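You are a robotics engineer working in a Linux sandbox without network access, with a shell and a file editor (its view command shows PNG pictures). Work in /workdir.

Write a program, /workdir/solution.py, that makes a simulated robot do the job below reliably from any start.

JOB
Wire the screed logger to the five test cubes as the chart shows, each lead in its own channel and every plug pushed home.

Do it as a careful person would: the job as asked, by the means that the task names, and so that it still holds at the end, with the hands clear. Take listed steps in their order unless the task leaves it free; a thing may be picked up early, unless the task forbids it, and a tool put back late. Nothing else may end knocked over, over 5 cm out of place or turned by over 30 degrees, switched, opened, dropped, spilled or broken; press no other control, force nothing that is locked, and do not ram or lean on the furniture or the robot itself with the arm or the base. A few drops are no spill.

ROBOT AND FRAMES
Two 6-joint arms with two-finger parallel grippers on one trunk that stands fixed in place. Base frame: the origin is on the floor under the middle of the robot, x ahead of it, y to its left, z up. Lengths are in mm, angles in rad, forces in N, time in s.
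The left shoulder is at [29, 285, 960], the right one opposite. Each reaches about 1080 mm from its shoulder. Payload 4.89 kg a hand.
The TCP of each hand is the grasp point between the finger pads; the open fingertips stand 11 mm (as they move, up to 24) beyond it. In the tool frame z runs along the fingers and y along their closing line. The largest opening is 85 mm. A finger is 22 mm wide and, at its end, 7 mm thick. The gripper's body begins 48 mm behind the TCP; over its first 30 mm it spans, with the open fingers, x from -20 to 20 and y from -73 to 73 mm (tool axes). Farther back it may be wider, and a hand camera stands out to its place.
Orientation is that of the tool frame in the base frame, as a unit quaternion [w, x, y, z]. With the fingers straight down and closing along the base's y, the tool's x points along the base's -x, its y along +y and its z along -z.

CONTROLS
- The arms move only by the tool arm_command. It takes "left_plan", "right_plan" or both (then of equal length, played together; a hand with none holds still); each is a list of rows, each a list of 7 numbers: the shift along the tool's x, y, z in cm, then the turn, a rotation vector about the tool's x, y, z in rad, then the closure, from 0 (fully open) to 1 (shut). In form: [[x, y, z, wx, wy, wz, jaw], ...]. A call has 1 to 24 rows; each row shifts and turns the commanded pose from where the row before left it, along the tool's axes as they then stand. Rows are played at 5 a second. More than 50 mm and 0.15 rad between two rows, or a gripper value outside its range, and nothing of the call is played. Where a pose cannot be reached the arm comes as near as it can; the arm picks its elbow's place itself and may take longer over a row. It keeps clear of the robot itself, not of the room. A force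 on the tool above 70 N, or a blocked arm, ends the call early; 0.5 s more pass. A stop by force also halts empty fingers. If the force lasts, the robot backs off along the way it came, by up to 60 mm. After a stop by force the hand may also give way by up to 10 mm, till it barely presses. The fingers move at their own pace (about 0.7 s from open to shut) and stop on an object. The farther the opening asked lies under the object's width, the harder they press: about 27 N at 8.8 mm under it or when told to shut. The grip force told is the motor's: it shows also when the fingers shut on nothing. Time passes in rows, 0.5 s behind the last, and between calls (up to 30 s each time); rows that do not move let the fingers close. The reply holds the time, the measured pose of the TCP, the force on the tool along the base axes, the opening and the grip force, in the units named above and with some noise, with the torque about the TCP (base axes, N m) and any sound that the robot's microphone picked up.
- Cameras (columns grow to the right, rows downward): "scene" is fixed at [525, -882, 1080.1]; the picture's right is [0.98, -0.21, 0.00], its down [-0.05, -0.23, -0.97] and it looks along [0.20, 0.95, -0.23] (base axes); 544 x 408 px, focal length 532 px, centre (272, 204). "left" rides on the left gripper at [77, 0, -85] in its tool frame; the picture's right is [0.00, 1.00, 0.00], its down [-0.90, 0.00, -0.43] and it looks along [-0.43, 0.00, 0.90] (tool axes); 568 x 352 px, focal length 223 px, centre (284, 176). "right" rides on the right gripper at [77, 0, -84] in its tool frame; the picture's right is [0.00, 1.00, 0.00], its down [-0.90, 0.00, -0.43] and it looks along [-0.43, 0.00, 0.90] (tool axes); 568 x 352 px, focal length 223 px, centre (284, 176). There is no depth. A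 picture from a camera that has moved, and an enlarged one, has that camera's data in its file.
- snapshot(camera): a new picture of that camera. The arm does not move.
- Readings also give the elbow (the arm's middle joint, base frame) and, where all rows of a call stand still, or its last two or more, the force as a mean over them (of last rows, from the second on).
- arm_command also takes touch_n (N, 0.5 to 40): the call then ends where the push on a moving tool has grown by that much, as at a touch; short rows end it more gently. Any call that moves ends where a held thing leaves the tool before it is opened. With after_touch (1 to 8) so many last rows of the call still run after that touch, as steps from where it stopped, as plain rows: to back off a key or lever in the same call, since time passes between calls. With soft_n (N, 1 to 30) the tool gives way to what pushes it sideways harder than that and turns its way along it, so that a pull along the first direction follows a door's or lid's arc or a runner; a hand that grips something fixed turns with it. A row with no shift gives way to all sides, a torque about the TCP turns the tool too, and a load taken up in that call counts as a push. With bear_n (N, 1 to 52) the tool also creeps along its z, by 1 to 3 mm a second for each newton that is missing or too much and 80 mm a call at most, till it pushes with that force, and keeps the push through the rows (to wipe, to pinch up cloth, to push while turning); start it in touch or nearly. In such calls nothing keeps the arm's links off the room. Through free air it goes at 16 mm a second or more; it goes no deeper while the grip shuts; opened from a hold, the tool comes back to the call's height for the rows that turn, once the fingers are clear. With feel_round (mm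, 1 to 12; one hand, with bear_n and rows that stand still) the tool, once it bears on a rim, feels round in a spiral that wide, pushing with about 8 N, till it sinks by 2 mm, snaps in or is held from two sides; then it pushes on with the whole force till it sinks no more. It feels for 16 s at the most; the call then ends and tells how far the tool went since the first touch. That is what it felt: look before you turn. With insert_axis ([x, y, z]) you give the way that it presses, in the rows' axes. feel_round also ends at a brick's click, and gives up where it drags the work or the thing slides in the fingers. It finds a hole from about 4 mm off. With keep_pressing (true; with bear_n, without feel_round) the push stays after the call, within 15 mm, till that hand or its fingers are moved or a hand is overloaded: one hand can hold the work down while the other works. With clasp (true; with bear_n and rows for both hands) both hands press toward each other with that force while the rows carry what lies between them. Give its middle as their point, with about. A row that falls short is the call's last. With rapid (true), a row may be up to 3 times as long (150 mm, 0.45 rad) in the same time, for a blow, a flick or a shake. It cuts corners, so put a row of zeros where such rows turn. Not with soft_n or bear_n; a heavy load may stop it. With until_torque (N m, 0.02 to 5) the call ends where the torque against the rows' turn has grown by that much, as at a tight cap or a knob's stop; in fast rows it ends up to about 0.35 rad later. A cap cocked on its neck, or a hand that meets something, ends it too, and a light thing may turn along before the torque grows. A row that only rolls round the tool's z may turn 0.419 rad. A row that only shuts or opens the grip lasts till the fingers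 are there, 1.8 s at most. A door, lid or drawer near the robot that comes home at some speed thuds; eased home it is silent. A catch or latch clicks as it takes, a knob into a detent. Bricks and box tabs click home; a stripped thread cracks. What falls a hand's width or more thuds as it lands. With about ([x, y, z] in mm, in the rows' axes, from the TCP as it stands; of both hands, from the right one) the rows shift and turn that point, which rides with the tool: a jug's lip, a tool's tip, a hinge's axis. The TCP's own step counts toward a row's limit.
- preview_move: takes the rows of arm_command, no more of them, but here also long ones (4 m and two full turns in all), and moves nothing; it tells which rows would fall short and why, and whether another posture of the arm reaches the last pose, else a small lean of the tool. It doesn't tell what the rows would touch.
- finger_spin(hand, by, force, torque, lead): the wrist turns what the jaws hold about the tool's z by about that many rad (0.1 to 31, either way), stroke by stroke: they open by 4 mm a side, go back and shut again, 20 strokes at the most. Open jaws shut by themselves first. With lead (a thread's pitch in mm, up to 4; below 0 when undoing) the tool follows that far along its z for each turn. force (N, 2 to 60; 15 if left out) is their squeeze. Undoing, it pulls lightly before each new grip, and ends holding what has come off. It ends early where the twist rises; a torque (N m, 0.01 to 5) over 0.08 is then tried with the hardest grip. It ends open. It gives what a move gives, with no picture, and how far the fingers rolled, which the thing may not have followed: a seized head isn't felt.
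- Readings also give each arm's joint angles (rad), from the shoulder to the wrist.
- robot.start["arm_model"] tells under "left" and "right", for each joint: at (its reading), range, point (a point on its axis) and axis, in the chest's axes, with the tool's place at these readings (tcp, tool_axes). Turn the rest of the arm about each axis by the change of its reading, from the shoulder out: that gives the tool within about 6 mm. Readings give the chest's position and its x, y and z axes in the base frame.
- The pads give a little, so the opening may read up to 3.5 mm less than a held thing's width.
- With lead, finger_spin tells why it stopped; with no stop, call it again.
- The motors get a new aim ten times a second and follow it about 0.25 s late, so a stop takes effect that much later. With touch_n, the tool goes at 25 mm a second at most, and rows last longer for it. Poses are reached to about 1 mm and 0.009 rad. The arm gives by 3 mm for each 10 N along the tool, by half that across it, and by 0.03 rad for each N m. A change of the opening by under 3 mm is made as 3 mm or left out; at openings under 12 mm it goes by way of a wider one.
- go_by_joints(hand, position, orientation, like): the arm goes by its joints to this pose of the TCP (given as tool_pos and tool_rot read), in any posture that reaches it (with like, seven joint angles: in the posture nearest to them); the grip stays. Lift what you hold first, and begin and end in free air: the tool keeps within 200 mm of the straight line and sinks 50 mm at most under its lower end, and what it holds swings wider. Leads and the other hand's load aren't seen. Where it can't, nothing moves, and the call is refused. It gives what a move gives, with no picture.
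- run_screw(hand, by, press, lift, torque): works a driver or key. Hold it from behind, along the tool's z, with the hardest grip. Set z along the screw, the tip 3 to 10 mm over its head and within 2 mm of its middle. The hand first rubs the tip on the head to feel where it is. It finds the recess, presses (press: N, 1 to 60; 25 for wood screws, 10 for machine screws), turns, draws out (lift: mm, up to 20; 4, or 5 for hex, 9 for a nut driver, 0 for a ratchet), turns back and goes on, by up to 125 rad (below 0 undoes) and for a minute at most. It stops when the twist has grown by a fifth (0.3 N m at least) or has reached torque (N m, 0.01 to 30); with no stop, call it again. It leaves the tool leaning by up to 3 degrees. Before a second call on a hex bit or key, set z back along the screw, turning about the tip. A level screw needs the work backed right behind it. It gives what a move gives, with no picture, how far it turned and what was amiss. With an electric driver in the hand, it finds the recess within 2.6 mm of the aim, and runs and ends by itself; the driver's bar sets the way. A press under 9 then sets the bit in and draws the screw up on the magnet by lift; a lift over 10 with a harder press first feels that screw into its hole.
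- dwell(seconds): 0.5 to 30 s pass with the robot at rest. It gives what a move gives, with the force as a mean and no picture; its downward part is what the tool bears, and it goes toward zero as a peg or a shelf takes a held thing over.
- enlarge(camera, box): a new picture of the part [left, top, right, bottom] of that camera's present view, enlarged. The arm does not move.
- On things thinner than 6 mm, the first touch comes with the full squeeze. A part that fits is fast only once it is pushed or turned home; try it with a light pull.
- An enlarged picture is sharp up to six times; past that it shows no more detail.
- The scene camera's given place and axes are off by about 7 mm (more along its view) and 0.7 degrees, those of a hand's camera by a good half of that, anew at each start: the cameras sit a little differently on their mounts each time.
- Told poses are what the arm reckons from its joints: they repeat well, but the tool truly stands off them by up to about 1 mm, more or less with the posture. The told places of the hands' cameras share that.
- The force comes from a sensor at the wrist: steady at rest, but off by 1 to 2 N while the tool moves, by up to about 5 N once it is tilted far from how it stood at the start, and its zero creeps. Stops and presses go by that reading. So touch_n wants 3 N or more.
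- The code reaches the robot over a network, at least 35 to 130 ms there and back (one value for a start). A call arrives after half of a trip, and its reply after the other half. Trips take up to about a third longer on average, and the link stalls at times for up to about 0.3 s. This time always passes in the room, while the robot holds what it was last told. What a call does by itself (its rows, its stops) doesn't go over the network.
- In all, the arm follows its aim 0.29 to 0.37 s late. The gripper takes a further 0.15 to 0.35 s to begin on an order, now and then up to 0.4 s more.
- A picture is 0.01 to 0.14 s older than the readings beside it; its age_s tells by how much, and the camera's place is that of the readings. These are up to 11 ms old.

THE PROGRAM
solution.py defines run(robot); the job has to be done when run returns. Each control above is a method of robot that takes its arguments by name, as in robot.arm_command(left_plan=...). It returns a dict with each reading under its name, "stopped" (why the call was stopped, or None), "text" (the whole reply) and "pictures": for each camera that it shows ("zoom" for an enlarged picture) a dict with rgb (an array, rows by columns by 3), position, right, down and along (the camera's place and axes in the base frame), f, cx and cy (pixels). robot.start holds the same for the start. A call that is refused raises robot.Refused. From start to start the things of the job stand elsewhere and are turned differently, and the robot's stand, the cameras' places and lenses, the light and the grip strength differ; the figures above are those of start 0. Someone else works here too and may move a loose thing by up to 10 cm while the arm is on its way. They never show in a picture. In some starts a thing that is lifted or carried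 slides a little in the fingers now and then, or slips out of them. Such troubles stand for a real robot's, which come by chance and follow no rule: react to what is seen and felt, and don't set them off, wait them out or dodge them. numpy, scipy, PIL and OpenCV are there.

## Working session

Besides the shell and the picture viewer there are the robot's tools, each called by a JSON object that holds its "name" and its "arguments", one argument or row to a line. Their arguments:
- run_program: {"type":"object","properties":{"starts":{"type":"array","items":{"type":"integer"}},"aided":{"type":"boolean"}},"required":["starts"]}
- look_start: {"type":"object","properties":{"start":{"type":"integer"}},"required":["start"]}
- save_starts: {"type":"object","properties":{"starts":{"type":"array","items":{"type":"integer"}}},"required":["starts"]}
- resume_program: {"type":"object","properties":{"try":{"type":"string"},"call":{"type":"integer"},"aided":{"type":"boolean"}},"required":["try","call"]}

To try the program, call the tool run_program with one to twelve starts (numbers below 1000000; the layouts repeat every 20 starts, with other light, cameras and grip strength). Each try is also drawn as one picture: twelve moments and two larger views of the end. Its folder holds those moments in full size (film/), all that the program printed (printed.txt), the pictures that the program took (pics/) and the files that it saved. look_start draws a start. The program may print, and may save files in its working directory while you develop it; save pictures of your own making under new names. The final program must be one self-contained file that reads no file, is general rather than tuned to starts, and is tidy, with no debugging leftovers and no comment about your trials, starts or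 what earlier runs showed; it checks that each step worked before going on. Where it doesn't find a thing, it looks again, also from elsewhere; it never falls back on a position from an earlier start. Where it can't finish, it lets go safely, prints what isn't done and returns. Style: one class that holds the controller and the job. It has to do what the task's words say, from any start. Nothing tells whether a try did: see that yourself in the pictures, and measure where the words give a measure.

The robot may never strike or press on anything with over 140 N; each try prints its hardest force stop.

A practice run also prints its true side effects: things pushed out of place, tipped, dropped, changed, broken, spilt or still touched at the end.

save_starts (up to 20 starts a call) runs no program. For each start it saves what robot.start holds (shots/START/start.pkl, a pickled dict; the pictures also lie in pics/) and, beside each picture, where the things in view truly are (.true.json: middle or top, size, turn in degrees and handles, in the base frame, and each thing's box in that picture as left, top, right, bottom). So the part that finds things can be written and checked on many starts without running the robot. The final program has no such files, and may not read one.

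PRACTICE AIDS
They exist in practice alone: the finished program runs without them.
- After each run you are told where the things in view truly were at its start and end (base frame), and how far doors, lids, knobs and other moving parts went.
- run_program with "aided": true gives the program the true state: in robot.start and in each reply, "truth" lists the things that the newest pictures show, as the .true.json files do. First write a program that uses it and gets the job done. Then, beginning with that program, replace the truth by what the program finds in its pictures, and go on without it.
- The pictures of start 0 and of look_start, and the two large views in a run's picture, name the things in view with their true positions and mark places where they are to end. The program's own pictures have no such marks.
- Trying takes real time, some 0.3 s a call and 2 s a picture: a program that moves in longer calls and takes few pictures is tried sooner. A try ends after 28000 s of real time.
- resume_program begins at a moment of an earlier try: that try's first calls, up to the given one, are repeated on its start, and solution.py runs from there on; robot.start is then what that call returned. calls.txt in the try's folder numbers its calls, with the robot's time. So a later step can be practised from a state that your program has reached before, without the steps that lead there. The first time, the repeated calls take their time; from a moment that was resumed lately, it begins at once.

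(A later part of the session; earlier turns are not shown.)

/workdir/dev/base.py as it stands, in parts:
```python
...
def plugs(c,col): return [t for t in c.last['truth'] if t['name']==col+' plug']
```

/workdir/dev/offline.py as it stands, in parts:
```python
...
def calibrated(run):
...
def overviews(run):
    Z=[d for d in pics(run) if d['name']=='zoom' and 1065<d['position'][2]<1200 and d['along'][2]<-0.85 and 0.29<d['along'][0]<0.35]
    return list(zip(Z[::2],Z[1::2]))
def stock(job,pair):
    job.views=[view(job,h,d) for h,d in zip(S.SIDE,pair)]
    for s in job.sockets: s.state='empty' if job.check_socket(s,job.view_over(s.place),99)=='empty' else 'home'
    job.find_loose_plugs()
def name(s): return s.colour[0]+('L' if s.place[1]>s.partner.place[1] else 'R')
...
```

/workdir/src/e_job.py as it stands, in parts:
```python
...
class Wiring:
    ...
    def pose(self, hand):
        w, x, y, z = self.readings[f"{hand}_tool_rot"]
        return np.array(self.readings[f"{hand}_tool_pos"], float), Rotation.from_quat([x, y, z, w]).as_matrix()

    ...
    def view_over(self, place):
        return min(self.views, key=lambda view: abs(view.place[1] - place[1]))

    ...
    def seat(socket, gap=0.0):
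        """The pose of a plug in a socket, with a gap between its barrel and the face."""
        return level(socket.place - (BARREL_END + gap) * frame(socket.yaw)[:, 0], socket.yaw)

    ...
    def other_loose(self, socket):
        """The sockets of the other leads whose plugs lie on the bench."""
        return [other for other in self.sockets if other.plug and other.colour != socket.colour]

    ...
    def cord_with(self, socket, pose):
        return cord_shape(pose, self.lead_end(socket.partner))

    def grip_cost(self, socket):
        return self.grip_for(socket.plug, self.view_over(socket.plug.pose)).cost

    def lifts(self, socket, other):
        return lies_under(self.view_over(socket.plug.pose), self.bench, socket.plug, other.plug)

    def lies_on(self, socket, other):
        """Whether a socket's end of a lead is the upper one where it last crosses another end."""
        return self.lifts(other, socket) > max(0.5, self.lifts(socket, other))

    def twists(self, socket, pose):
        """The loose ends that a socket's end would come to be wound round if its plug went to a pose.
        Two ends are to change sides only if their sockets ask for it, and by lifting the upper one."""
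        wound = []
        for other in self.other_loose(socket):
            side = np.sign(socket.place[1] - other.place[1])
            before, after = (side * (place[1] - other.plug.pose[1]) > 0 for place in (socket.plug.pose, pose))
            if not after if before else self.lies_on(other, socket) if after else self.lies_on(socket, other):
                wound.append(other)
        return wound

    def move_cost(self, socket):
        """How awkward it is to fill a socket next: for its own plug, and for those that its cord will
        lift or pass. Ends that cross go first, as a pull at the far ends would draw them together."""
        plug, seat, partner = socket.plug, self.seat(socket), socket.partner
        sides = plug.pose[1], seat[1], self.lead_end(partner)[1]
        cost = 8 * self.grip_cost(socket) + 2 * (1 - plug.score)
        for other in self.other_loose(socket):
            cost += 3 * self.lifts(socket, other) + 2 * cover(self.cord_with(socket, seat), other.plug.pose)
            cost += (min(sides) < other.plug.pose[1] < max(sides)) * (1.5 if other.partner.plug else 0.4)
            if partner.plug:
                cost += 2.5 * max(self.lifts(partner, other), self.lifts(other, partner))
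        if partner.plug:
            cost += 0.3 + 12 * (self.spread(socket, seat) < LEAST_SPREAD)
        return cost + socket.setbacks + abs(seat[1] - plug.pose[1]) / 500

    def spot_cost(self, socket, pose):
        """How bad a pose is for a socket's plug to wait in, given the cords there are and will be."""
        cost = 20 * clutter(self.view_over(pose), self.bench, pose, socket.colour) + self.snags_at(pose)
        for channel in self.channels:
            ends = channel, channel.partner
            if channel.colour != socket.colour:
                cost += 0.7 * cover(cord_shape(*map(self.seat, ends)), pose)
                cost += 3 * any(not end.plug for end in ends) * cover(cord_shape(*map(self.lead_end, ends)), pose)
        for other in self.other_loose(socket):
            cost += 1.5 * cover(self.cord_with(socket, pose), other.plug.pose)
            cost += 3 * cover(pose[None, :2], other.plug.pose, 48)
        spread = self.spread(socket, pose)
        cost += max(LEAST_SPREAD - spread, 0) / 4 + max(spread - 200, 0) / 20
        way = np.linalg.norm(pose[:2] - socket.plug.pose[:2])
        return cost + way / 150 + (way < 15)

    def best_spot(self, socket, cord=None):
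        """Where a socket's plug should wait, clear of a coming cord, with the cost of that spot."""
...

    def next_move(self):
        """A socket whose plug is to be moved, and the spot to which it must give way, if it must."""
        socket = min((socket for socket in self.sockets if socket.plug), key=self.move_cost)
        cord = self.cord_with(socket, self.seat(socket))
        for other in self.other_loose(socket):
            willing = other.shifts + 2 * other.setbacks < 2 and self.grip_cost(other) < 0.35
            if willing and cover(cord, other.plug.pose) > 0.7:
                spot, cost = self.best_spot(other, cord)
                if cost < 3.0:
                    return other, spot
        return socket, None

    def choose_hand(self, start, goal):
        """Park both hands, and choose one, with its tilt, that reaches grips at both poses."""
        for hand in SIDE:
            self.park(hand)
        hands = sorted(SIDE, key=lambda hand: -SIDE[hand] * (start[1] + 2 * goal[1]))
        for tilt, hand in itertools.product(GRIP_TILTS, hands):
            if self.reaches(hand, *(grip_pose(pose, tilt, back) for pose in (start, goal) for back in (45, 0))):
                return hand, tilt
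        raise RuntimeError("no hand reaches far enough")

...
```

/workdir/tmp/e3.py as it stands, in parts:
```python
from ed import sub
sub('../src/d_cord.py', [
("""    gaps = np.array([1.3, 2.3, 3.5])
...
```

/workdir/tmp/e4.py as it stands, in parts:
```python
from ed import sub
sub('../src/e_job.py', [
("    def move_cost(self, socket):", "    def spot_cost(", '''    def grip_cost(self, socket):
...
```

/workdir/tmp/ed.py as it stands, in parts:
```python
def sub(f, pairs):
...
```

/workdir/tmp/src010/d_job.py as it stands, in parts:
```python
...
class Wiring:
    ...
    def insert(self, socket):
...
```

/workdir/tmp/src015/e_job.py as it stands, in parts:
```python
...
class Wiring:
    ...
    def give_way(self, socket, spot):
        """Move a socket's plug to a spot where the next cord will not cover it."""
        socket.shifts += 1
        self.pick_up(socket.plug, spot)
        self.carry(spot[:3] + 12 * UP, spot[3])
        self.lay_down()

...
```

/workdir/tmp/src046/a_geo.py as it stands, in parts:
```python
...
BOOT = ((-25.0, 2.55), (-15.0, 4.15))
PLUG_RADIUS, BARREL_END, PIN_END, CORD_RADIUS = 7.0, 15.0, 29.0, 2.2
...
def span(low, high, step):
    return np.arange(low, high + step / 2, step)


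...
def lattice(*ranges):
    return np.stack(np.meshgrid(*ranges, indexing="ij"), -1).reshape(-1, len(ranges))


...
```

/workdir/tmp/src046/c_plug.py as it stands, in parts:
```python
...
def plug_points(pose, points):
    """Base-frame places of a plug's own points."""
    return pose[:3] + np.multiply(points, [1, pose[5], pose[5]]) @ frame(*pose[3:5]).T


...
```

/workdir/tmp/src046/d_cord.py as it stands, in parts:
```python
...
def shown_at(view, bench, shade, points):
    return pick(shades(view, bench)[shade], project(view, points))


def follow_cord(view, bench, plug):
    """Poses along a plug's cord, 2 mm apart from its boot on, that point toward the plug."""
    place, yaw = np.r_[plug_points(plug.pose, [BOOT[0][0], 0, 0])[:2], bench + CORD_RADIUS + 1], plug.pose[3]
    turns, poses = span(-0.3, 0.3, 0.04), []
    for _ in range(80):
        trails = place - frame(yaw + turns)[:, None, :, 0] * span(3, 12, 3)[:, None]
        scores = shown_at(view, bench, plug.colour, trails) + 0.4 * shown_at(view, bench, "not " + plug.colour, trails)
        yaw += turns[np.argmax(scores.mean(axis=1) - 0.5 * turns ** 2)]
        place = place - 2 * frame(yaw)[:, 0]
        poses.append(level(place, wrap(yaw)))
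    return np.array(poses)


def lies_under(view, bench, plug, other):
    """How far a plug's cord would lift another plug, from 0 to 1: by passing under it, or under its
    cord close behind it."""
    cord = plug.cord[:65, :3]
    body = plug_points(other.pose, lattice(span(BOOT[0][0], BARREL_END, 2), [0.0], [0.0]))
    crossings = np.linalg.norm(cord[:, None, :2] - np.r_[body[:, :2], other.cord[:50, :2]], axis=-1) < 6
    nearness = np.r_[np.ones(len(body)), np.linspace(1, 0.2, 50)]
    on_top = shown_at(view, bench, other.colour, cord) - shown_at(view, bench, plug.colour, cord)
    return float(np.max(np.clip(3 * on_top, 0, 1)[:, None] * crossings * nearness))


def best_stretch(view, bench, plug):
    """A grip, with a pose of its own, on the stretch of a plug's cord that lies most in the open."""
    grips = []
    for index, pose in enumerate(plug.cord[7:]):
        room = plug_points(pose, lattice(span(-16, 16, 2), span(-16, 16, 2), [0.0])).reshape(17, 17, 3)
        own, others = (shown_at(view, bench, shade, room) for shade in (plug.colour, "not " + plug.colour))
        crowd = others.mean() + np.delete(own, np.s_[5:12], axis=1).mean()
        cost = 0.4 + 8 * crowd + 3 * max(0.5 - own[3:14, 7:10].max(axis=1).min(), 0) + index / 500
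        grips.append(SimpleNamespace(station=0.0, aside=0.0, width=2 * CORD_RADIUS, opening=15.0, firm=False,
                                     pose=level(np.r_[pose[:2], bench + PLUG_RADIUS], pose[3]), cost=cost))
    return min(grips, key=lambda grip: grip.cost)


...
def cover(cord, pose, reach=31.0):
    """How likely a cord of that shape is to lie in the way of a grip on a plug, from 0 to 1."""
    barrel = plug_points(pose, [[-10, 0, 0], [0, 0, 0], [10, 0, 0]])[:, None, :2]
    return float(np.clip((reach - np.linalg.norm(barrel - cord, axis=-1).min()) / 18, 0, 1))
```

View /workdir/tmp/m.png

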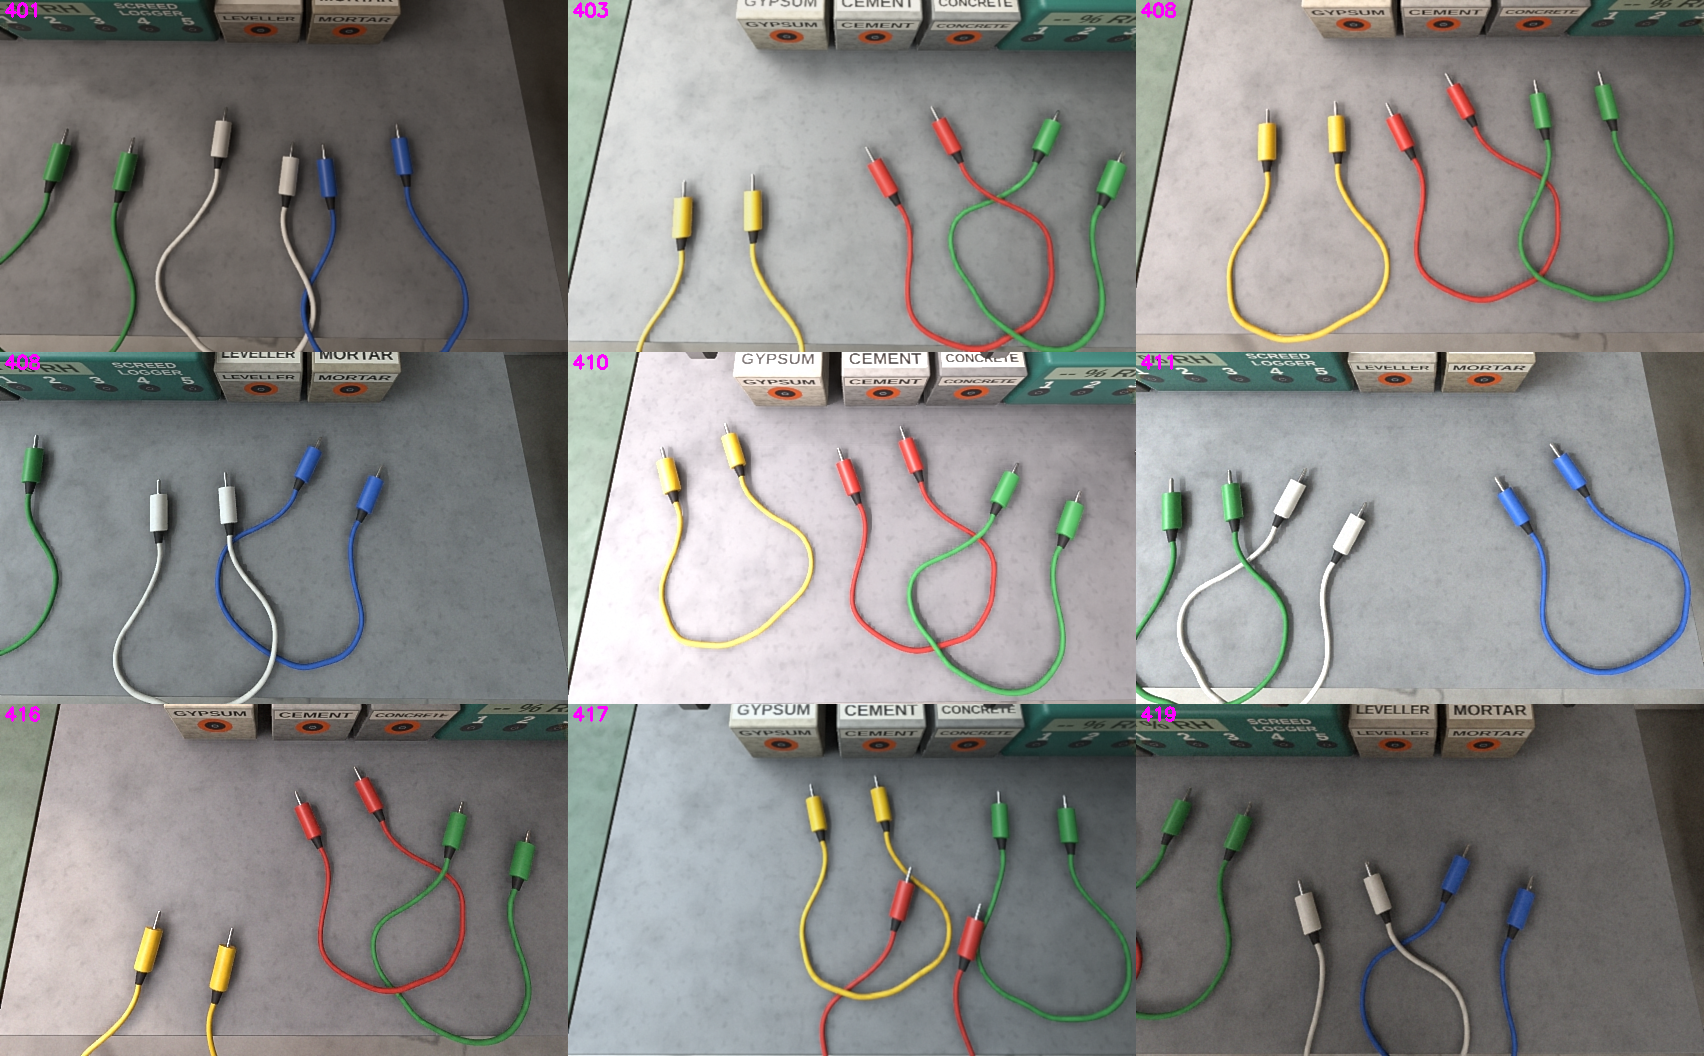

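```bash
cd /workdir/tmp && python - <<'P'
from ed import sub
sub('../src/e_job.py', [
('''    def twists(self, socket, pose):''', '''    def move_cost(self, socket):''',
'''    def twists(self, socket, pose):
        """How many loose ends a socket's end would come to be wound round if its plug went to a pose.
        Two ends are to change sides only if their sockets ask for it, and by lifting the upper one."""
        count = 0
        for other in self.other_loose(socket):
            side = np.sign(socket.place[1] - other.place[1])
            before, after = (side * (place[1] - other.plug.pose[1]) > 0 for place in (socket.plug.pose, pose))
            if before:
                count += not after
            else:
                count += self.lies_on(other, socket) if after else self.lies_on(socket, other)
        return count

'''),
('''        return cost + socket.setbacks + abs''', '''        return cost + 3 * self.twists(socket, seat) + socket.setbacks + abs'''),
('''        return cost + way / 150 + (way < 15)''', '''        return cost + 3 * self.twists(socket, pose) + way / 150 + (way < 15)'''),
('''    def next_move(self):''', '''    def choose_hand(self''',
'''    def give_way(self, socket, cord=None):
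        """A good spot for a socket's plug to wait in, if there is one and the plug is easily moved."""
        if socket.shifts + 2 * socket.setbacks > 1 or self.grip_cost(socket) > 0.35:
            return None
        spot, cost = self.best_spot(socket, cord)
        return spot if cost < 3.0 else None

    def next_move(self):
        """A socket whose plug is to be moved, and the spot where it is to wait if it cannot go in yet:
        one on the right side of an end that it crosses, or one out of the way of a coming cord."""
        loose = [socket for socket in self.sockets if socket.plug]
        for socket in loose:
            upper = any(self.lies_on(socket, other) for other in self.other_loose(socket))
            if upper and self.twists(socket, self.seat(socket)) and (spot := self.give_way(socket)) is not None:
                return socket, spot
        socket = min(loose, key=self.move_cost)
        cord = self.cord_with(socket, self.seat(socket))
        for other in self.other_loose(socket):
            if cover(cord, other.plug.pose) > 0.7 and (spot := self.give_way(other, cord)) is not None:
                return other, spot
        return socket, None

''')])
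P
sed -n '/def lies_on/,/def choose_hand/p' ../src/e_job.py | grep -n "def " 
cat > ../dev/plan.py <<'P'
import sys; sys.path.insert(0,'/workdir/dev')
from offline import *
from multiprocessing import Pool
def one(arg):
    run,ks=arg.split(':'); run=glob.glob(f'/workdir/runs/0*_start{run}')[-1].split('/')[-1]
    job=calibrated(run); O=overviews(run); out=[]; y0=job.channels[2].place[1]
    for k in map(int,ks.split(',')):
        stock(job,O[k]); L=sorted([s for s in job.sockets if s.plug],key=lambda s:-s.plug.pose[1])
        s,spot=job.next_move()
        ups=' '.join(f'{name(u)}->{(b:=job.best_spot(u))[0][1]-y0:.0f},{b[0][0]-job.face:.0f}:{b[1]:.1f}' for u in L if job.twists(u,job.seat(u)) and any(job.lies_on(u,o) for o in job.other_loose(u)))
        out.append(f'{run[-3:]}/{k} '+' '.join(f'{name(t)}{t.plug.pose[1]-y0:.0f}:{job.move_cost(t):.1f}' for t in L)+f' | {ups} => '+('' if spot is None else f'>{spot[1]-y0:.0f} ')+name(s))
    return '\n'.join(out)
if __name__=='__main__':
    with Pool(2) as p:
        for r in p.imap(one,sys.argv[1:]): print(r,flush=True)
P
cd .. && time OMP_NUM_THREADS=1 python dev/plan.py 401:0,3,7 403:0,1 408:0,1 410:0 411:0,1 416:0,1,2 419:0,1,3,4,6
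```

```text
1:    def lies_on(self, socket, other):
5:    def twists(self, socket, pose):
18:    def move_cost(self, socket):
33:    def spot_cost(self, socket, pose):
49:    def best_spot(self, socket, cord=None):
58:    def give_way(self, socket, cord=None):
65:    def next_move(self):
80:    def choose_hand(self, start, goal):
401/0 yL355:14.6 yR297:6.8 rL200:2.5 rR143:2.2 gL37:2.3 gR-22:0.3 wL-100:3.0 wR-160:17.1 bL-194:11.8 bR-259:13.8 | wR->-214,-70:1.9 => >-214 wR
401/3 yL355:14.6 yR297:3.2 rL196:1.4 wL-101:1.9 wR-161:17.3 bL-194:8.3 bR-259:13.8 | wR->-215,-70:1.8 => >-215 wR
401/7 yL224:0.0 wR-166:4.6 bL-196:5.9 bR-257:13.9 | wR->-136,-70:3.3 => yL
403/0 yL373:14.2 yR316:7.7 rL207:3.6 rR150:5.5 gL64:4.7 gR15:4.3 wL-68:14.3 wR-127:2.5 bL-198:5.7 bR-258:14.0 | rR->114,-70:3.5 => wR
403/1 yL373:12.6 yR316:4.8 rR149:4.7 gL65:4.6 gR16:4.1 wL-69:14.3 wR-127:2.5 bL-198:5.7 bR-258:13.9 | rR->119,-70:3.6 => wR
408/0 yL365:16.1 yR307:12.4 rL250:4.3 rR198:9.4 gL129:3.4 gR69:4.5 wL-47:15.5 wR-106:4.9 bL-178:11.7 bR-232:14.9 | gL->201,-125:2.0 wR->-184,-125:1.3 => >201 gL
408/1 yL365:16.1 yR306:9.2 rL252:2.4 rR198:2.6 gR69:2.3 wL-46:15.4 wR-106:4.9 bL-178:11.7 bR-232:14.9 | wR->-184,-125:1.3 => >-184 wR
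410/0 yL403:16.6 yR351:12.2 rL244:2.7 rR188:8.8 gL106:3.4 gR53:8.2 wL-28:12.9 wR-83:0.5 bL-219:5.8 bR-278:12.5 | gL->190,-125:2.0 => >190 gL
411/0 yL344:14.6 yR288:10.2 rL188:4.0 rR132:2.4 gL54:6.1 gR3:2.3 wL-43:15.0 wR-98:2.5 bL-238:8.1 bR-290:12.5 |  => gR
411/1 yL344:14.6 yR288:10.5 rL188:4.0 rR133:2.4 gL54:6.1 gR-1:4.8 wL-35:2.9 bL-238:5.1 bR-290:12.5 | gR->-1,-85:3.3 => >84 gL
416/0 yL347:15.0 yR289:7.0 rL218:4.4 rR163:9.4 gL90:5.4 gR37:4.3 wL-76:3.3 wR-132:4.2 bL-194:3.7 bR-251:14.9 | gL->168,-125:2.0 => >168 gL
416/1 yL347:15.0 yR288:6.9 rL218:4.4 rR163:9.3 gL91:5.5 gR36:2.9 wR-137:3.8 bL-193:2.1 bR-252:14.9 | gL->163,-125:2.0 => >163 gL
416/2 yL347:15.1 yR288:5.2 rL216:4.0 rR161:7.0 gL91:4.8 wR-137:3.7 bL-194:2.1 bR-251:14.9 | gL->163,-125:2.0 => >163 gL
419/0 yL294:16.7 yR240:12.9 rL172:6.2 rR111:7.7 gL61:9.5 gR4:4.6 wL-63:14.6 wR-121:5.1 bL-188:13.4 bR-241:14.6 | rR->45,-125:1.9 wR->-241,-70:2.5 => >-241 wR
419/1 yL294:16.7 yR239:12.8 rL172:6.2 rR111:7.7 gL61:9.5 gR4:4.6 wL-63:14.5 wR-119:3.3 bL-194:13.4 bR-243:14.6 | rR->45,-125:1.9 wR->-197,-125:2.9 => >-197 wR
419/3 yL294:16.7 yR240:12.8 rL172:6.2 rR111:7.6 gL61:9.5 gR4:2.6 bL-195:2.7 bR-243:12.4 | rR->45,-125:1.9 => >45 rR
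419/4 yL293:16.6 yR239:11.1 rL171:6.2 rR109:7.7 gL64:7.8 bL-195:0.7 bR-243:12.4 | rR->25,-85:1.3 => >25 rR
419/6 yL294:16.7 yR239:11.2 rL171:6.2 rR110:7.7 gL64:7.8 | rR->32,-100:1.4 => >32 rR
real	0m36.895s
user	1m0.435s
sys	0m0.241s
```

```bash
cd /workdir/tmp && python - <<'P'
from ed import sub
sub('../src/d_cord.py', [
('    for _ in range(80):\n', '    for _ in range(100):\n'),
('enumerate(plug.cord[7:])', 'enumerate(plug.cord[7:80])'),
('def lies_under(', 'def best_stretch(', '''def passes_under(view, bench, plug, other):
    """How clearly each point of a plug's cord (rows) passes under each point along another plug
    and its cord (columns), from 0 to 1."""
    cord = plug.cord[:, :3]
    body = plug_points(other.pose, lattice(span(BOOT[0][0], BARREL_END, 2), [0.0], [0.0]))
    crossings = np.linalg.norm(cord[:, None, :2] - np.r_[body[:, :2], other.cord[:, :2]], axis=-1) < 6
    on_top = shown_at(view, bench, other.colour, cord) - shown_at(view, bench, plug.colour, cord)
    return np.clip(3 * on_top, 0, 1)[:, None] * crossings


def lies_under(view, bench, plug, other):
    """How far a plug's cord would lift another plug, from 0 to 1: by passing under it, or under its
    cord close behind it."""
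    nearness = np.r_[np.ones(21), np.linspace(1, 0.2, 50)]
    return float(np.max(passes_under(view, bench, plug, other)[:65, :len(nearness)] * nearness))


''')])
sub('../src/e_job.py', [
('''    def lies_on(self, socket, other):''', '''    def twists(self''', '''    def hooks(self, socket, other):
        """Whether a socket's end of a lead is hooked round another end: under it, and then over it
        nearer to the plugs."""
        return (self.lifts(other, socket) > max(0.5, self.lifts(socket, other))
                and passes_under(self.view_over(socket.plug.pose), self.bench, socket.plug, other.plug).max() > 0.5)

'''),
('''        Two ends are to change sides only if their sockets ask for it, and by lifting the upper one."""''',
 '''        Two ends are to change sides only if their sockets ask for it, and hooked ones by lifting the upper."""'''),
('count += self.lies_on(other, socket) if after else self.lies_on(socket, other)', 'count += self.hooks(other, socket) if after else self.hooks(socket, other)'),
('upper = any(self.lies_on(socket, other)', 'upper = any(self.hooks(socket, other)'),
('one on the right side of an end that it crosses, or one out', 'one that unhooks it from another end, or one out'),
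])
P
cd .. && sed -i 's/job.lies_on/job.hooks/g' dev/plan.py dev/twist.py && cat > tmp/hk.py <<'P'
import sys; sys.path.insert(0,'/workdir/dev')
from offline import *
from multiprocessing import Pool
def one(run):
    job=calibrated(run); out=[]
    for k,pair in enumerate(overviews(run)[:8]):
        stock(job,pair)
        out+=[f'{k}:{name(s)}/{name(o)}' for s in job.sockets if s.plug for o in job.other_loose(s) if job.hooks(s,o)]
    return run[-3:]+' '+' '.join(out)
if __name__=='__main__':
    with Pool(2) as p:
        for r in p.imap(one,sys.argv[1:]): print(r,flush=True)
P
time OMP_NUM_THREADS=1 python tmp/hk.py $(ls runs | grep -E '^03[89]_start4[01][0-9]$' | sort -t t -k3) 046_start516 046_start536 046_start556 046_start519 046_start539 046_start559 046_start517
```

```text
400 
401 0:wR/bL 1:wR/bL 2:wR/bL 3:wR/bL 4:wR/bL 5:wR/bL 6:wR/bL 7:wR/bL
402 
403 0:rR/gL 1:rR/gL 2:rR/gL
404 
405 0:yR/rL 1:yR/rL 2:yR/rL 3:yR/rL 4:yR/rL 5:yR/rL 6:yR/rL 7:yR/rL
406 
407 
408 
409 
410 
411 0:gR/wL
412 
413 
414 
415 0:wL/gR 1:wL/gR
416 0:gL/rR 1:gL/rR 2:gL/rR 3:gL/rR
417 
418 5:yR/rL 6:yR/rL 7:yR/rL
419 0:rR/gL 1:rR/gL 2:rR/gL 3:rR/gL 4:rR/gL 5:rR/gL 6:rR/gL 7:rR/gL
516 0:gL/rR 1:gL/rR 2:gL/rR 3:gL/rR 4:gL/rR 5:gL/rR
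536 0:gL/rR
556 0:gL/rR
519 0:rR/gL 1:rR/gL 2:rR/gL 3:rR/gL 4:rR/gL 5:rR/gL 6:rR/gL 7:rR/gL
539 0:rR/gL 1:rR/gL 2:rR/gL 3:rR/gL 4:rR/gL 5:rR/gL 6:rR/gL 7:rR/gL
559 0:rR/gL 1:rR/gL 2:rR/gL 3:rR/gL 4:rR/gL 5:rR/gL 6:rR/gL 7:rR/gL
517 
real	2m51.469s
user	5m30.278s
sys	0m1.195s
```

```bash
cd /workdir && dev/build.sh quiet
```

```text
1730 lines
```

{"name": "run_program", "arguments": {
  "starts": [601,621,603,623,616,636,619,639,659]
}}

```text
start 601: the program ran to its end; ended at 904 s after 491 calls; force stops 0; side effects: none; picture: runs/047_start601/film.png
truly, at the start (base frame, mm): red lead middle [590.0, 124.0, 738.0]; red plug middle [685.0, 161.0, 747.0], turned -86.0 degrees; red plug middle [690.0, 103.0, 747.0], turned -86.0 degrees; yellow lead middle [644.0, 304.0, 743.0]; yellow plug middle [747.0, 315.0, 747.0], turned -101.0 degrees; yellow plug middle [735.0, 256.0, 747.0], turned -101.0 degrees; blue lead middle [628.0, -277.0, 744.0]; blue plug middle [717.0, -235.0, 747.0], turned -84.0 degrees; blue plug middle [735.0, -300.0, 747.0], turned -85.0 degrees; green lead middle [626.0, -22.0, 743.0]; green plug middle [727.0, -4.0, 747.0], turned -97.0 degrees; green plug middle [720.0, -63.0, 747.0], turned -97.0 degrees; white lead middle [635.0, -162.0, 743.0]; white plug middle [748.0, -143.0, 747.0], turned -95.0 degrees; white plug middle [718.0, -202.0, 747.0], turned -97.0 degrees; mortar cube middle [873.0, -254.0, 775.0], turned -90.0 degrees
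truly, at the end (base frame, mm): red lead middle [737.0, 142.0, 757.0]; red plug middle [826.0, 252.0, 775.0], turned -90.0 degrees; red plug middle [826.0, 36.0, 775.0], turned -90.0 degrees; yellow lead middle [731.0, 84.0, 756.0]; yellow plug middle [826.0, 174.0, 775.0], turned -90.0 degrees; yellow plug middle [826.0, -2.0, 775.0], turned -90.0 degrees; blue lead middle [735.0, -145.0, 760.0]; blue plug middle [826.0, -40.0, 775.0], turned -90.0 degrees; blue plug middle [826.0, -254.0, 775.0], turned -90.0 degrees; green lead middle [732.0, 9.0, 754.0]; green plug middle [826.0, 96.0, 775.0], turned -90.0 degrees; green plug middle [826.0, -78.0, 775.0], turned -90.0 degrees; white lead middle [730.0, -146.0, 756.0]; white plug middle [826.0, -116.0, 775.0], turned -90.0 degrees; white plug middle [826.0, -176.0, 775.0], turned -90.0 degrees; mortar cube middle [874.0, -254.0, 775.0], turned -90.0 degrees
[491 t904] END hhhhhhhhhh >wR gR gL rR rL yR yL @12 yL wL bL wR bR

start 621: the program ran to its end; ended at 885 s after 487 calls; force stops 0; side effects: none; picture: runs/047_start621/film.png
truly, at the start (base frame, mm): red lead middle [590.0, 124.0, 738.0]; red plug middle [685.0, 161.0, 747.0], turned -86.0 degrees; red plug middle [690.0, 103.0, 747.0], turned -86.0 degrees; yellow lead middle [644.0, 304.0, 743.0]; yellow plug middle [747.0, 315.0, 747.0], turned -101.0 degrees; yellow plug middle [735.0, 256.0, 747.0], turned -101.0 degrees; blue lead middle [628.0, -277.0, 744.0]; blue plug middle [717.0, -235.0, 747.0], turned -84.0 degrees; blue plug middle [735.0, -300.0, 747.0], turned -85.0 degrees; green lead middle [626.0, -22.0, 743.0]; green plug middle [727.0, -4.0, 747.0], turned -97.0 degrees; green plug middle [720.0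, -63.0, 747.0], turned -97.0 degrees; white lead middle [635.0, -162.0, 743.0]; white plug middle [748.0, -143.0, 747.0], turned -95.0 degrees; white plug middle [718.0, -202.0, 747.0], turned -97.0 degrees; mortar cube middle [873.0, -254.0, 775.0], turned -90.0 degrees
truly, at the end (base frame, mm): red lead middle [738.0, 142.0, 755.0]; red plug middle [826.0, 251.0, 775.0], turned -90.0 degrees; red plug middle [826.0, 36.0, 775.0], turned -90.0 degrees; yellow lead middle [732.0, 84.0, 755.0]; yellow plug middle [826.0, 174.0, 775.0], turned -90.0 degrees; yellow plug middle [826.0, -2.0, 775.0], turned -90.0 degrees; blue lead middle [735.0, -144.0, 760.0]; blue plug middle [826.0, -40.0, 775.0], turned -90.0 degrees; blue plug middle [826.0, -254.0, 775.0], turned -90.0 degrees; green lead middle [732.0, 8.0, 754.0]; green plug middle [826.0, 96.0, 775.0], turned -90.0 degrees; green plug middle [826.0, -78.0, 775.0], turned -90.0 degrees; white lead middle [730.0, -145.0, 756.0]; white plug middle [826.0, -116.0, 775.0], turned -90.0 degrees; white plug middle [826.0, -176.0, 775.0], turned -90.0 degrees; dark stain pot middle [663.0, 565.0, 763.0], turned -90.0 degrees
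[487 t885] END hhhhhhhhhh >wR gR gL rR rL yR yL @12 yL wL bL wR bR

start 603: the program ran to its end; ended at 858 s after 460 calls; force stops 0; side effects: none; picture: runs/047_start603/film.png
truly, at the start (base frame, mm): red lead middle [703.0, 93.0, 744.0]; red plug middle [772.0, 168.0, 747.0], turned -61.0 degrees; red plug middle [808.0, 111.0, 747.0], turned -65.0 degrees; yellow lead middle [645.0, 294.0, 739.0]; yellow plug middle [740.0, 333.0, 747.0], turned -84.0 degrees; yellow plug middle [746.0, 275.0, 747.0], turned -84.0 degrees; blue lead middle [682.0, -261.0, 744.0]; blue plug middle [782.0, -239.0, 747.0], turned -94.0 degrees; blue plug middle [779.0, -299.0, 747.0], turned -94.0 degrees; green lead middle [706.0, 50.0, 744.0]; green plug middle [807.0, 21.0, 747.0], turned -122.0 degrees; green plug middle [772.0, -28.0, 747.0], turned -122.0 degrees; white lead middle [676.0, -168.0, 742.0]; white plug middle [762.0, -111.0, 747.0], turned -73.0 degrees; white plug middle [780.0, -169.0, 747.0], turned -73.0 degrees; mortar cube middle [923.0, -254.0, 775.0], turned -90.0 degrees
truly, at the end (base frame, mm): red lead middle [788.0, 145.0, 754.0]; red plug middle [876.0, 251.0, 775.0], turned -90.0 degrees; red plug middle [876.0, 36.0, 775.0], turned -91.0 degrees; yellow lead middle [781.0, 85.0, 757.0]; yellow plug middle [876.0, 174.0, 775.0], turned -90.0 degrees; yellow plug middle [876.0, -2.0, 775.0], turned -90.0 degrees; blue lead middle [785.0, -145.0, 759.0]; blue plug middle [876.0, -40.0, 775.0], turned -90.0 degrees; blue plug middle [876.0, -254.0, 775.0], turned -90.0 degrees; green lead middle [781.0, 8.0, 757.0]; green plug middle [876.0, 95.0, 775.0], turned -90.0 degrees; green plug middle [876.0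, -78.0, 775.0], turned -91.0 degrees; white lead middle [780.0, -146.0, 755.0]; white plug middle [876.0, -116.0, 775.0], turned -90.0 degrees; white plug middle [876.0, -176.0, 775.0], turned -90.0 degrees
[460 t858] END hhhhhhhhhh wR wL bL bR gR >rR rL gL rR yR yL

start 623: the program ran to its end; ended at 819 s after 461 calls; force stops 0; side effects: none; picture: runs/047_start623/film.png
truly, at the start (base frame, mm): red lead middle [703.0, 93.0, 744.0]; red plug middle [772.0, 168.0, 747.0], turned -61.0 degrees; red plug middle [808.0, 111.0, 747.0], turned -65.0 degrees; yellow lead middle [645.0, 294.0, 739.0]; yellow plug middle [740.0, 333.0, 747.0], turned -84.0 degrees; yellow plug middle [746.0, 275.0, 747.0], turned -84.0 degrees; blue lead middle [682.0, -261.0, 744.0]; blue plug middle [782.0, -239.0, 747.0], turned -94.0 degrees; blue plug middle [779.0, -299.0, 747.0], turned -94.0 degrees; green lead middle [706.0, 50.0, 744.0]; green plug middle [807.0, 21.0, 747.0], turned -122.0 degrees; green plug middle [772.0, -28.0, 747.0], turned -122.0 degrees; white lead middle [676.0, -168.0, 742.0]; white plug middle [762.0, -111.0, 747.0], turned -73.0 degrees; white plug middle [780.0, -169.0, 747.0], turned -73.0 degrees
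truly, at the end (base frame, mm): red lead middle [788.0, 144.0, 754.0]; red plug middle [876.0, 251.0, 775.0], turned -89.0 degrees; red plug middle [876.0, 36.0, 775.0], turned -90.0 degrees; yellow lead middle [781.0, 84.0, 757.0]; yellow plug middle [876.0, 174.0, 775.0], turned -90.0 degrees; yellow plug middle [876.0, -2.0, 775.0], turned -90.0 degrees; blue lead middle [785.0, -145.0, 759.0]; blue plug middle [876.0, -40.0, 775.0], turned -90.0 degrees; blue plug middle [876.0, -254.0, 775.0], turned -90.0 degrees; green lead middle [782.0, 9.0, 757.0]; green plug middle [876.0, 96.0, 775.0], turned -90.0 degrees; green plug middle [876.0, -78.0, 775.0], turned -90.0 degrees; white lead middle [780.0, -146.0, 755.0]; white plug middle [876.0, -116.0, 775.0], turned -90.0 degrees; white plug middle [876.0, -176.0, 775.0], turned -90.0 degrees
[461 t819] END hhhhhhhhhh wR wL bL bR gR >rR rL gL rR yR yL

start 616: the program ran to its end; ended at 862 s after 465 calls; force stops 0; side effects: none; picture: runs/047_start616/film.png
truly, at the start (base frame, mm): red lead middle [734.0, 211.0, 744.0]; red plug middle [812.0, 278.0, 747.0], turned -67.0 degrees; red plug middle [836.0, 223.0, 747.0], turned -67.0 degrees; yellow lead middle [611.0, 398.0, 729.0]; yellow plug middle [711.0, 406.0, 747.0], turned -102.0 degrees; yellow plug middle [699.0, 346.0, 747.0], turned -102.0 degrees; blue lead middle [655.0, -179.0, 741.0]; blue plug middle [748.0, -134.0, 747.0], turned -81.0 degrees; blue plug middle [757.0, -192.0, 747.0], turned -81.0 degrees; green lead middle [701.0, 162.0, 743.0]; green plug middle [804.0, 149.0, 747.0], turned -113.0 degrees; green plug middle [779.0, 95.0, 747.0], turned -114.0 degrees; white lead middle [740.0, -83.0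, 743.0]; white plug middle [819.0, -18.0, 747.0], turned -67.0 degrees; white plug middle [843.0, -73.0, 747.0], turned -67.0 degrees; mortar cube middle [923.0, -154.0, 775.0], turned -90.0 degrees
truly, at the end (base frame, mm): red lead middle [789.0, 246.0, 756.0]; red plug middle [876.0, 359.0, 775.0], turned -90.0 degrees; red plug middle [876.0, 136.0, 775.0], turned -90.0 degrees; yellow lead middle [782.0, 186.0, 756.0]; yellow plug middle [876.0, 274.0, 775.0], turned -90.0 degrees; yellow plug middle [876.0, 98.0, 775.0], turned -90.0 degrees; blue lead middle [785.0, -47.0, 759.0]; blue plug middle [876.0, 59.0, 775.0], turned -90.0 degrees; blue plug middle [876.0, -154.0, 775.0], turned -90.0 degrees; green lead middle [782.0, 108.0, 754.0]; green plug middle [876.0, 195.0, 775.0], turned -90.0 degrees; green plug middle [876.0, 22.0, 775.0], turned -90.0 degrees; white lead middle [780.0, -46.0, 755.0]; white plug middle [876.0, -17.0, 775.0], turned -90.0 degrees; white plug middle [876.0, -76.0, 775.0], turned -90.0 degrees; gypsum cube middle [924.0, 359.0, 775.0], turned -90.0 degrees
[465 t862] END hhhhhhhhhh >gL gR rR gL yR rL yL wL wR bR bL

start 636: the program ran to its end; ended at 852 s after 466 calls; force stops 0; side effects: none; picture: runs/047_start636/film.png
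truly, at the start (base frame, mm): red lead middle [734.0, 211.0, 744.0]; red plug middle [812.0, 278.0, 747.0], turned -67.0 degrees; red plug middle [836.0, 223.0, 747.0], turned -67.0 degrees; yellow lead middle [611.0, 398.0, 729.0]; yellow plug middle [711.0, 406.0, 747.0], turned -102.0 degrees; yellow plug middle [699.0, 346.0, 747.0], turned -102.0 degrees; blue lead middle [655.0, -179.0, 741.0]; blue plug middle [748.0, -134.0, 747.0], turned -81.0 degrees; blue plug middle [757.0, -192.0, 747.0], turned -81.0 degrees; green lead middle [701.0, 162.0, 743.0]; green plug middle [804.0, 149.0, 747.0], turned -113.0 degrees; green plug middle [779.0, 95.0, 747.0], turned -114.0 degrees; white lead middle [740.0, -83.0, 743.0]; white plug middle [819.0, -18.0, 747.0], turned -67.0 degrees; white plug middle [843.0, -73.0, 747.0], turned -67.0 degrees; gypsum cube middle [919.0, 359.0, 775.0], turned -86.0 degrees
truly, at the end (base frame, mm): red lead middle [788.0, 246.0, 756.0]; red plug middle [876.0, 358.0, 775.0], turned -90.0 degrees; red plug middle [876.0, 136.0, 775.0], turned -90.0 degrees; yellow lead middle [782.0, 186.0, 756.0]; yellow plug middle [876.0, 274.0, 775.0], turned -90.0 degrees; yellow plug middle [876.0, 98.0, 775.0], turned -90.0 degrees; blue lead middle [785.0, -47.0, 760.0]; blue plug middle [876.0, 59.0, 775.0], turned -90.0 degrees; blue plug middle [876.0, -154.0, 775.0], turned -91.0 degrees; green lead middle [782.0, 108.0, 754.0]; green plug middle [876.0, 196.0, 775.0], turned -90.0 degrees; green plug middle [876.0, 22.0, 775.0], turned -90.0 degrees; white lead middle [780.0, -46.0, 756.0]; white plug middle [876.0, -17.0, 775.0], turned -90.0 degrees; white plug middle [876.0, -76.0, 775.0], turned -90.0 degrees; dark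 stain pot middle [713.0, 665.0, 763.0], turned -90.0 degrees
[466 t852] END hhhhhhhhhh >gL gR rR gL yR rL yL wL wR bR bL

start 619: the program ran to its end; ended at 911 s after 488 calls; force stops 0; side effects: none; picture: runs/047_start619/film.png
truly, at the start (base frame, mm): red lead middle [658.0, 91.0, 744.0]; red plug middle [753.0, 131.0, 747.0], turned -84.0 degrees; red plug middle [759.0, 70.0, 747.0], turned -84.0 degrees; yellow lead middle [683.0, 186.0, 743.0]; yellow plug middle [760.0, 254.0, 747.0], turned -66.0 degrees; yellow plug middle [785.0, 199.0, 747.0], turned -65.0 degrees; blue lead middle [629.0, -214.0, 742.0]; blue plug middle [731.0, -230.0, 747.0], turned -116.0 degrees; blue plug middle [704.0, -283.0, 747.0], turned -116.0 degrees; green lead middle [678.0, 16.0, 744.0]; green plug middle [780.0, 20.0, 747.0], turned -104.0 degrees; green plug middle [767.0, -38.0, 747.0], turned -105.0 degrees; white lead middle [617.0, -172.0, 743.0]; white plug middle [700.0, -105.0, 747.0], turned -69.0 degrees; white plug middle [715.0, -162.0, 747.0], turned -67.0 degrees; felt buffer middle [733.0, 520.0, 764.0], turned -90.0 degrees
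truly, at the end (base frame, mm): red lead middle [737.0, 142.0, 756.0]; red plug middle [826.0, 252.0, 775.0], turned -90.0 degrees; red plug middle [826.0, 36.0, 775.0], turned -90.0 degrees; yellow lead middle [731.0, 88.0, 756.0]; yellow plug middle [826.0, 174.0, 775.0], turned -90.0 degrees; yellow plug middle [826.0, -2.0, 775.0], turned -90.0 degrees; blue lead middle [735.0, -146.0, 760.0]; blue plug middle [826.0, -41.0, 775.0], turned -90.0 degrees; blue plug middle [826.0, -254.0, 775.0], turned -90.0 degrees; green lead middle [732.0, 8.0, 755.0]; green plug middle [826.0, 95.0, 775.0], turned -90.0 degrees; green plug middle [826.0, -78.0, 775.0], turned -91.0 degrees; white lead middle [730.0, -147.0, 756.0]; white plug middle [826.0, -116.0, 775.0], turned -90.0 degrees; white plug middle [826.0, -176.0, 775.0], turned -90.0 degrees; dark stain pot middle [663.0, 565.0, 763.0], turned -90.0 degrees
[488 t911] END hhhhhhhhhh >rR >bL wR wL gR bL bR gL rR yR yL rL

start 639: the program ran to its end; ended at 884 s after 482 calls; force stops 0; side effects: none; picture: runs/047_start639/film.png
truly, at the start (base frame, mm): red lead middle [658.0, 91.0, 744.0]; red plug middle [753.0, 131.0, 747.0], turned -84.0 degrees; red plug middle [759.0, 70.0, 747.0], turned -84.0 degrees; yellow lead middle [683.0, 186.0, 743.0]; yellow plug middle [760.0, 254.0, 747.0], turned -66.0 degrees; yellow plug middle [785.0, 199.0, 747.0], turned -65.0 degrees; blue lead middle [629.0, -214.0, 742.0]; blue plug middle [731.0, -230.0, 747.0], turned -116.0 degrees; blue plug middle [704.0, -283.0, 747.0], turned -116.0 degrees; green lead middle [678.0, 16.0, 744.0]; green plug middle [780.0, 20.0, 747.0], turned -104.0 degrees; green plug middle [767.0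, -38.0, 747.0], turned -105.0 degrees; white lead middle [617.0, -172.0, 743.0]; white plug middle [700.0, -105.0, 747.0], turned -69.0 degrees; white plug middle [715.0, -162.0, 747.0], turned -67.0 degrees; gypsum cube middle [873.0, 252.0, 775.0], turned -90.0 degrees
truly, at the end (base frame, mm): red lead middle [737.0, 142.0, 756.0]; red plug middle [826.0, 252.0, 775.0], turned -90.0 degrees; red plug middle [826.0, 36.0, 775.0], turned -90.0 degrees; yellow lead middle [731.0, 89.0, 756.0]; yellow plug middle [826.0, 174.0, 775.0], turned -90.0 degrees; yellow plug middle [826.0, -2.0, 775.0], turned -90.0 degrees; blue lead middle [735.0, -146.0, 761.0]; blue plug middle [826.0, -40.0, 775.0], turned -90.0 degrees; blue plug middle [826.0, -254.0, 775.0], turned -90.0 degrees; green lead middle [732.0, 8.0, 755.0]; green plug middle [826.0, 95.0, 775.0], turned -90.0 degrees; green plug middle [826.0, -78.0, 775.0], turned -91.0 degrees; white lead middle [730.0, -147.0, 757.0]; white plug middle [826.0, -116.0, 775.0], turned -90.0 degrees; white plug middle [826.0, -176.0, 775.0], turned -90.0 degrees; mortar cube middle [874.0, -254.0, 775.0], turned -90.0 degrees
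[482 t884] END hhhhhhhhhh >rR >bL wR wL gR bL bR gL rR yR yL rL

start 659: the program ran to its end; ended at 934 s after 485 calls; force stops 0; side effects: none; picture: runs/047_start659/film.png
truly, at the start (base frame, mm): red lead middle [658.0, 91.0, 744.0]; red plug middle [753.0, 131.0, 747.0], turned -84.0 degrees; red plug middle [759.0, 70.0, 747.0], turned -84.0 degrees; yellow lead middle [683.0, 186.0, 743.0]; yellow plug middle [760.0, 254.0, 747.0], turned -66.0 degrees; yellow plug middle [785.0, 199.0, 747.0], turned -65.0 degrees; blue lead middle [629.0, -214.0, 742.0]; blue plug middle [731.0, -230.0, 747.0], turned -116.0 degrees; blue plug middle [704.0, -283.0, 747.0], turned -116.0 degrees; green lead middle [678.0, 16.0, 744.0]; green plug middle [780.0, 20.0, 747.0], turned -104.0 degrees; green plug middle [767.0, -38.0, 747.0], turned -105.0 degrees; white lead middle [617.0, -172.0, 743.0]; white plug middle [700.0, -105.0, 747.0], turned -69.0 degrees; white plug middle [715.0, -162.0, 747.0], turned -67.0 degrees; mortar cube middle [873.0, -254.0, 775.0], turned -90.0 degrees
truly, at the end (base frame, mm): red lead middle [737.0, 141.0, 756.0]; red plug middle [826.0, 252.0, 775.0], turned -90.0 degrees; red plug middle [826.0, 36.0, 775.0], turned -90.0 degrees; yellow lead middle [731.0, 90.0, 756.0]; yellow plug middle [826.0, 174.0, 775.0], turned -90.0 degrees; yellow plug middle [826.0, -2.0, 775.0], turned -90.0 degrees; blue lead middle [735.0, -146.0, 762.0]; blue plug middle [826.0, -40.0, 775.0], turned -90.0 degrees; blue plug middle [826.0, -254.0, 775.0], turned -90.0 degrees; green lead middle [732.0, 9.0, 755.0]; green plug middle [826.0, 95.0, 775.0], turned -90.0 degrees; green plug middle [826.0,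 -78.0, 775.0], turned -91.0 degrees; white lead middle [730.0, -146.0, 756.0]; white plug middle [826.0, -116.0, 775.0], turned -90.0 degrees; white plug middle [826.0, -176.0, 775.0], turned -90.0 degrees; mortar cube middle [874.0, -254.0, 775.0], turned -90.0 degrees
[485 t934] END hhhhhhhhhh >rR >bL wR wL gR bL bR gL rR yR yL rL
```

```bash
cd /workdir && cp -r src tmp/src047 && sed -n '/def grip_cost/,/def choose_hand/p' src/e_job.py && dev/build.sh final && awk 'length>120{print FILENAME": "FNR}' solution.py; python -m pyflakes solution.py 2>&1 | head; grep -n -i -E "open\(|pickle|truth|debug|start [0-9]|trial|layout" solution.py
```

```text
    def grip_cost(self, socket):
        return self.grip_for(socket.plug, self.view_over(socket.plug.pose)).cost

    def lifts(self, socket, other):
        return lies_under(self.view_over(socket.plug.pose), self.bench, socket.plug, other.plug)

    def hooks(self, socket, other):
        """Whether a socket's end of a lead is hooked round another end: under it, and then over it
        nearer to the plugs."""
        return (self.lifts(other, socket) > max(0.5, self.lifts(socket, other))
                and passes_under(self.view_over(socket.plug.pose), self.bench, socket.plug, other.plug).max() > 0.5)

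    def twists(self, socket, pose):
        """How many loose ends a socket's end would come to be wound round if its plug went to a pose.
        Two ends are to change sides only if their sockets ask for it, and hooked ones by lifting the upper."""
        count = 0
        for other in self.other_loose(socket):
            side = np.sign(socket.place[1] - other.place[1])
            before, after = (side * (place[1] - other.plug.pose[1]) > 0 for place in (socket.plug.pose, pose))
            if before:
                count += not after
            else:
                count += self.hooks(other, socket) if after else self.hooks(socket, other)
        return count

    def move_cost(self, socket):
        """How awkward it is to fill a socket next: for its own plug, and for those that its cord will
        lift or pass. Ends that cross go first, as a pull at the far ends would draw them together."""
        plug, seat, partner = socket.plug, self.seat(socket), socket.partner
        sides = plug.pose[1], seat[1], self.lead_end(partner)[1]
        cost = 8 * self.grip_cost(socket) + 2 * (1 - plug.score)
        for other in self.other_loose(socket):
            cost += 3 * self.lifts(socket, other) + 2 * cover(self.cord_with(socket, seat), other.plug.pose)
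            cost += (min(sides) < other.plug.pose[1] < max(sides)) * (1.5 if other.partner.plug else 0.4)
            if partner.plug:
                cost += 2.5 * max(self.lifts(partner, other), self.lifts(other, partner))
        if partner.plug:
            cost += 0.3 + 12 * (self.spread(socket, seat) < LEAST_SPREAD)
        return cost + 3 * self.twists(socket, seat) + socket.setbacks + abs(seat[1] - plug.pose[1]) / 500

    def spot_cost(self, socket, pose):
        """How bad a pose is for a socket's plug to wait in, given the cords there are and will be."""
        cost = 20 * clutter(self.view_over(pose), self.bench, pose, socket.colour) + self.snags_at(pose)
        for channel in self.channels:
            ends = channel, channel.partner
            if channel.colour != socket.colour:
                cost += 0.7 * cover(cord_shape(*map(self.seat, ends)), pose)
                cost += 3 * any(not end.plug for end in ends) * cover(cord_shape(*map(self.lead_end, ends)), pose)
        for other in self.other_loose(socket):
            cost += 1.5 * cover(self.cord_with(socket, pose), other.plug.pose)
            cost += 3 * cover(pose[None, :2], other.plug.pose, 48)
        spread = self.spread(socket, pose)
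        cost += max(LEAST_SPREAD - spread, 0) / 4 + max(spread - 200, 0) / 20
        way = np.linalg.norm(pose[:2] - socket.plug.pose[:2])
        return cost + 3 * self.twists(socket, pose) + way / 150 + (way < 15)

    def best_spot(self, socket, cord=None):
        """Where a socket's plug should wait, clear of a coming cord, with the cost of that spot."""
        places = lattice(self.face - np.array([70, 85, 100, 125]), socket.plug.pose[1] + span(-132, 132, 6),
                         [self.bench + PLUG_RADIUS])
        sides = [other.place[1] for other in self.sockets]
        spots = [level(place) for place in places if min(sides) - 140 < place[1] < max(sides) + 110]
        costs = [self.spot_cost(socket, spot) + (0 if cord is None else 5 * cover(cord, spot)) for spot in spots]
        return spots[np.argmin(costs)], min(costs)

    def give_way(self, socket, cord=None):
        """A good spot for a socket's plug to wait in, if there is one and the plug is easily moved."""
        if socket.shifts + 2 * socket.setbacks > 1 or self.grip_cost(socket) > 0.35:
            return None
        spot, cost = self.best_spot(socket, cord)
        return spot if cost < 3.0 else None

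    def next_move(self):
        """A socket whose plug is to be moved, and the spot where it is to wait if it cannot go in yet:
        one that unhooks it from another end, or one out of the way of a coming cord."""
        loose = [socket for socket in self.sockets if socket.plug]
        for socket in loose:
            upper = any(self.hooks(socket, other) for other in self.other_loose(socket))
            if upper and self.twists(socket, self.seat(socket)) and (spot := self.give_way(socket)) is not None:
                return socket, spot
        socket = min(loose, key=self.move_cost)
        cord = self.cord_with(socket, self.seat(socket))
        for other in self.other_loose(socket):
            if cover(cord, other.plug.pose) > 0.7 and (spot := self.give_way(other, cord)) is not None:
                return other, spot
        return socket, None

    def choose_hand(self, start, goal):
1498 lines
python3.13: No module named pyflakes
582:        def misses(trial):
583:            return np.concatenate([np.sum((project(view, plug_points(trial, points)) - pixels) * normals, axis=1)
```

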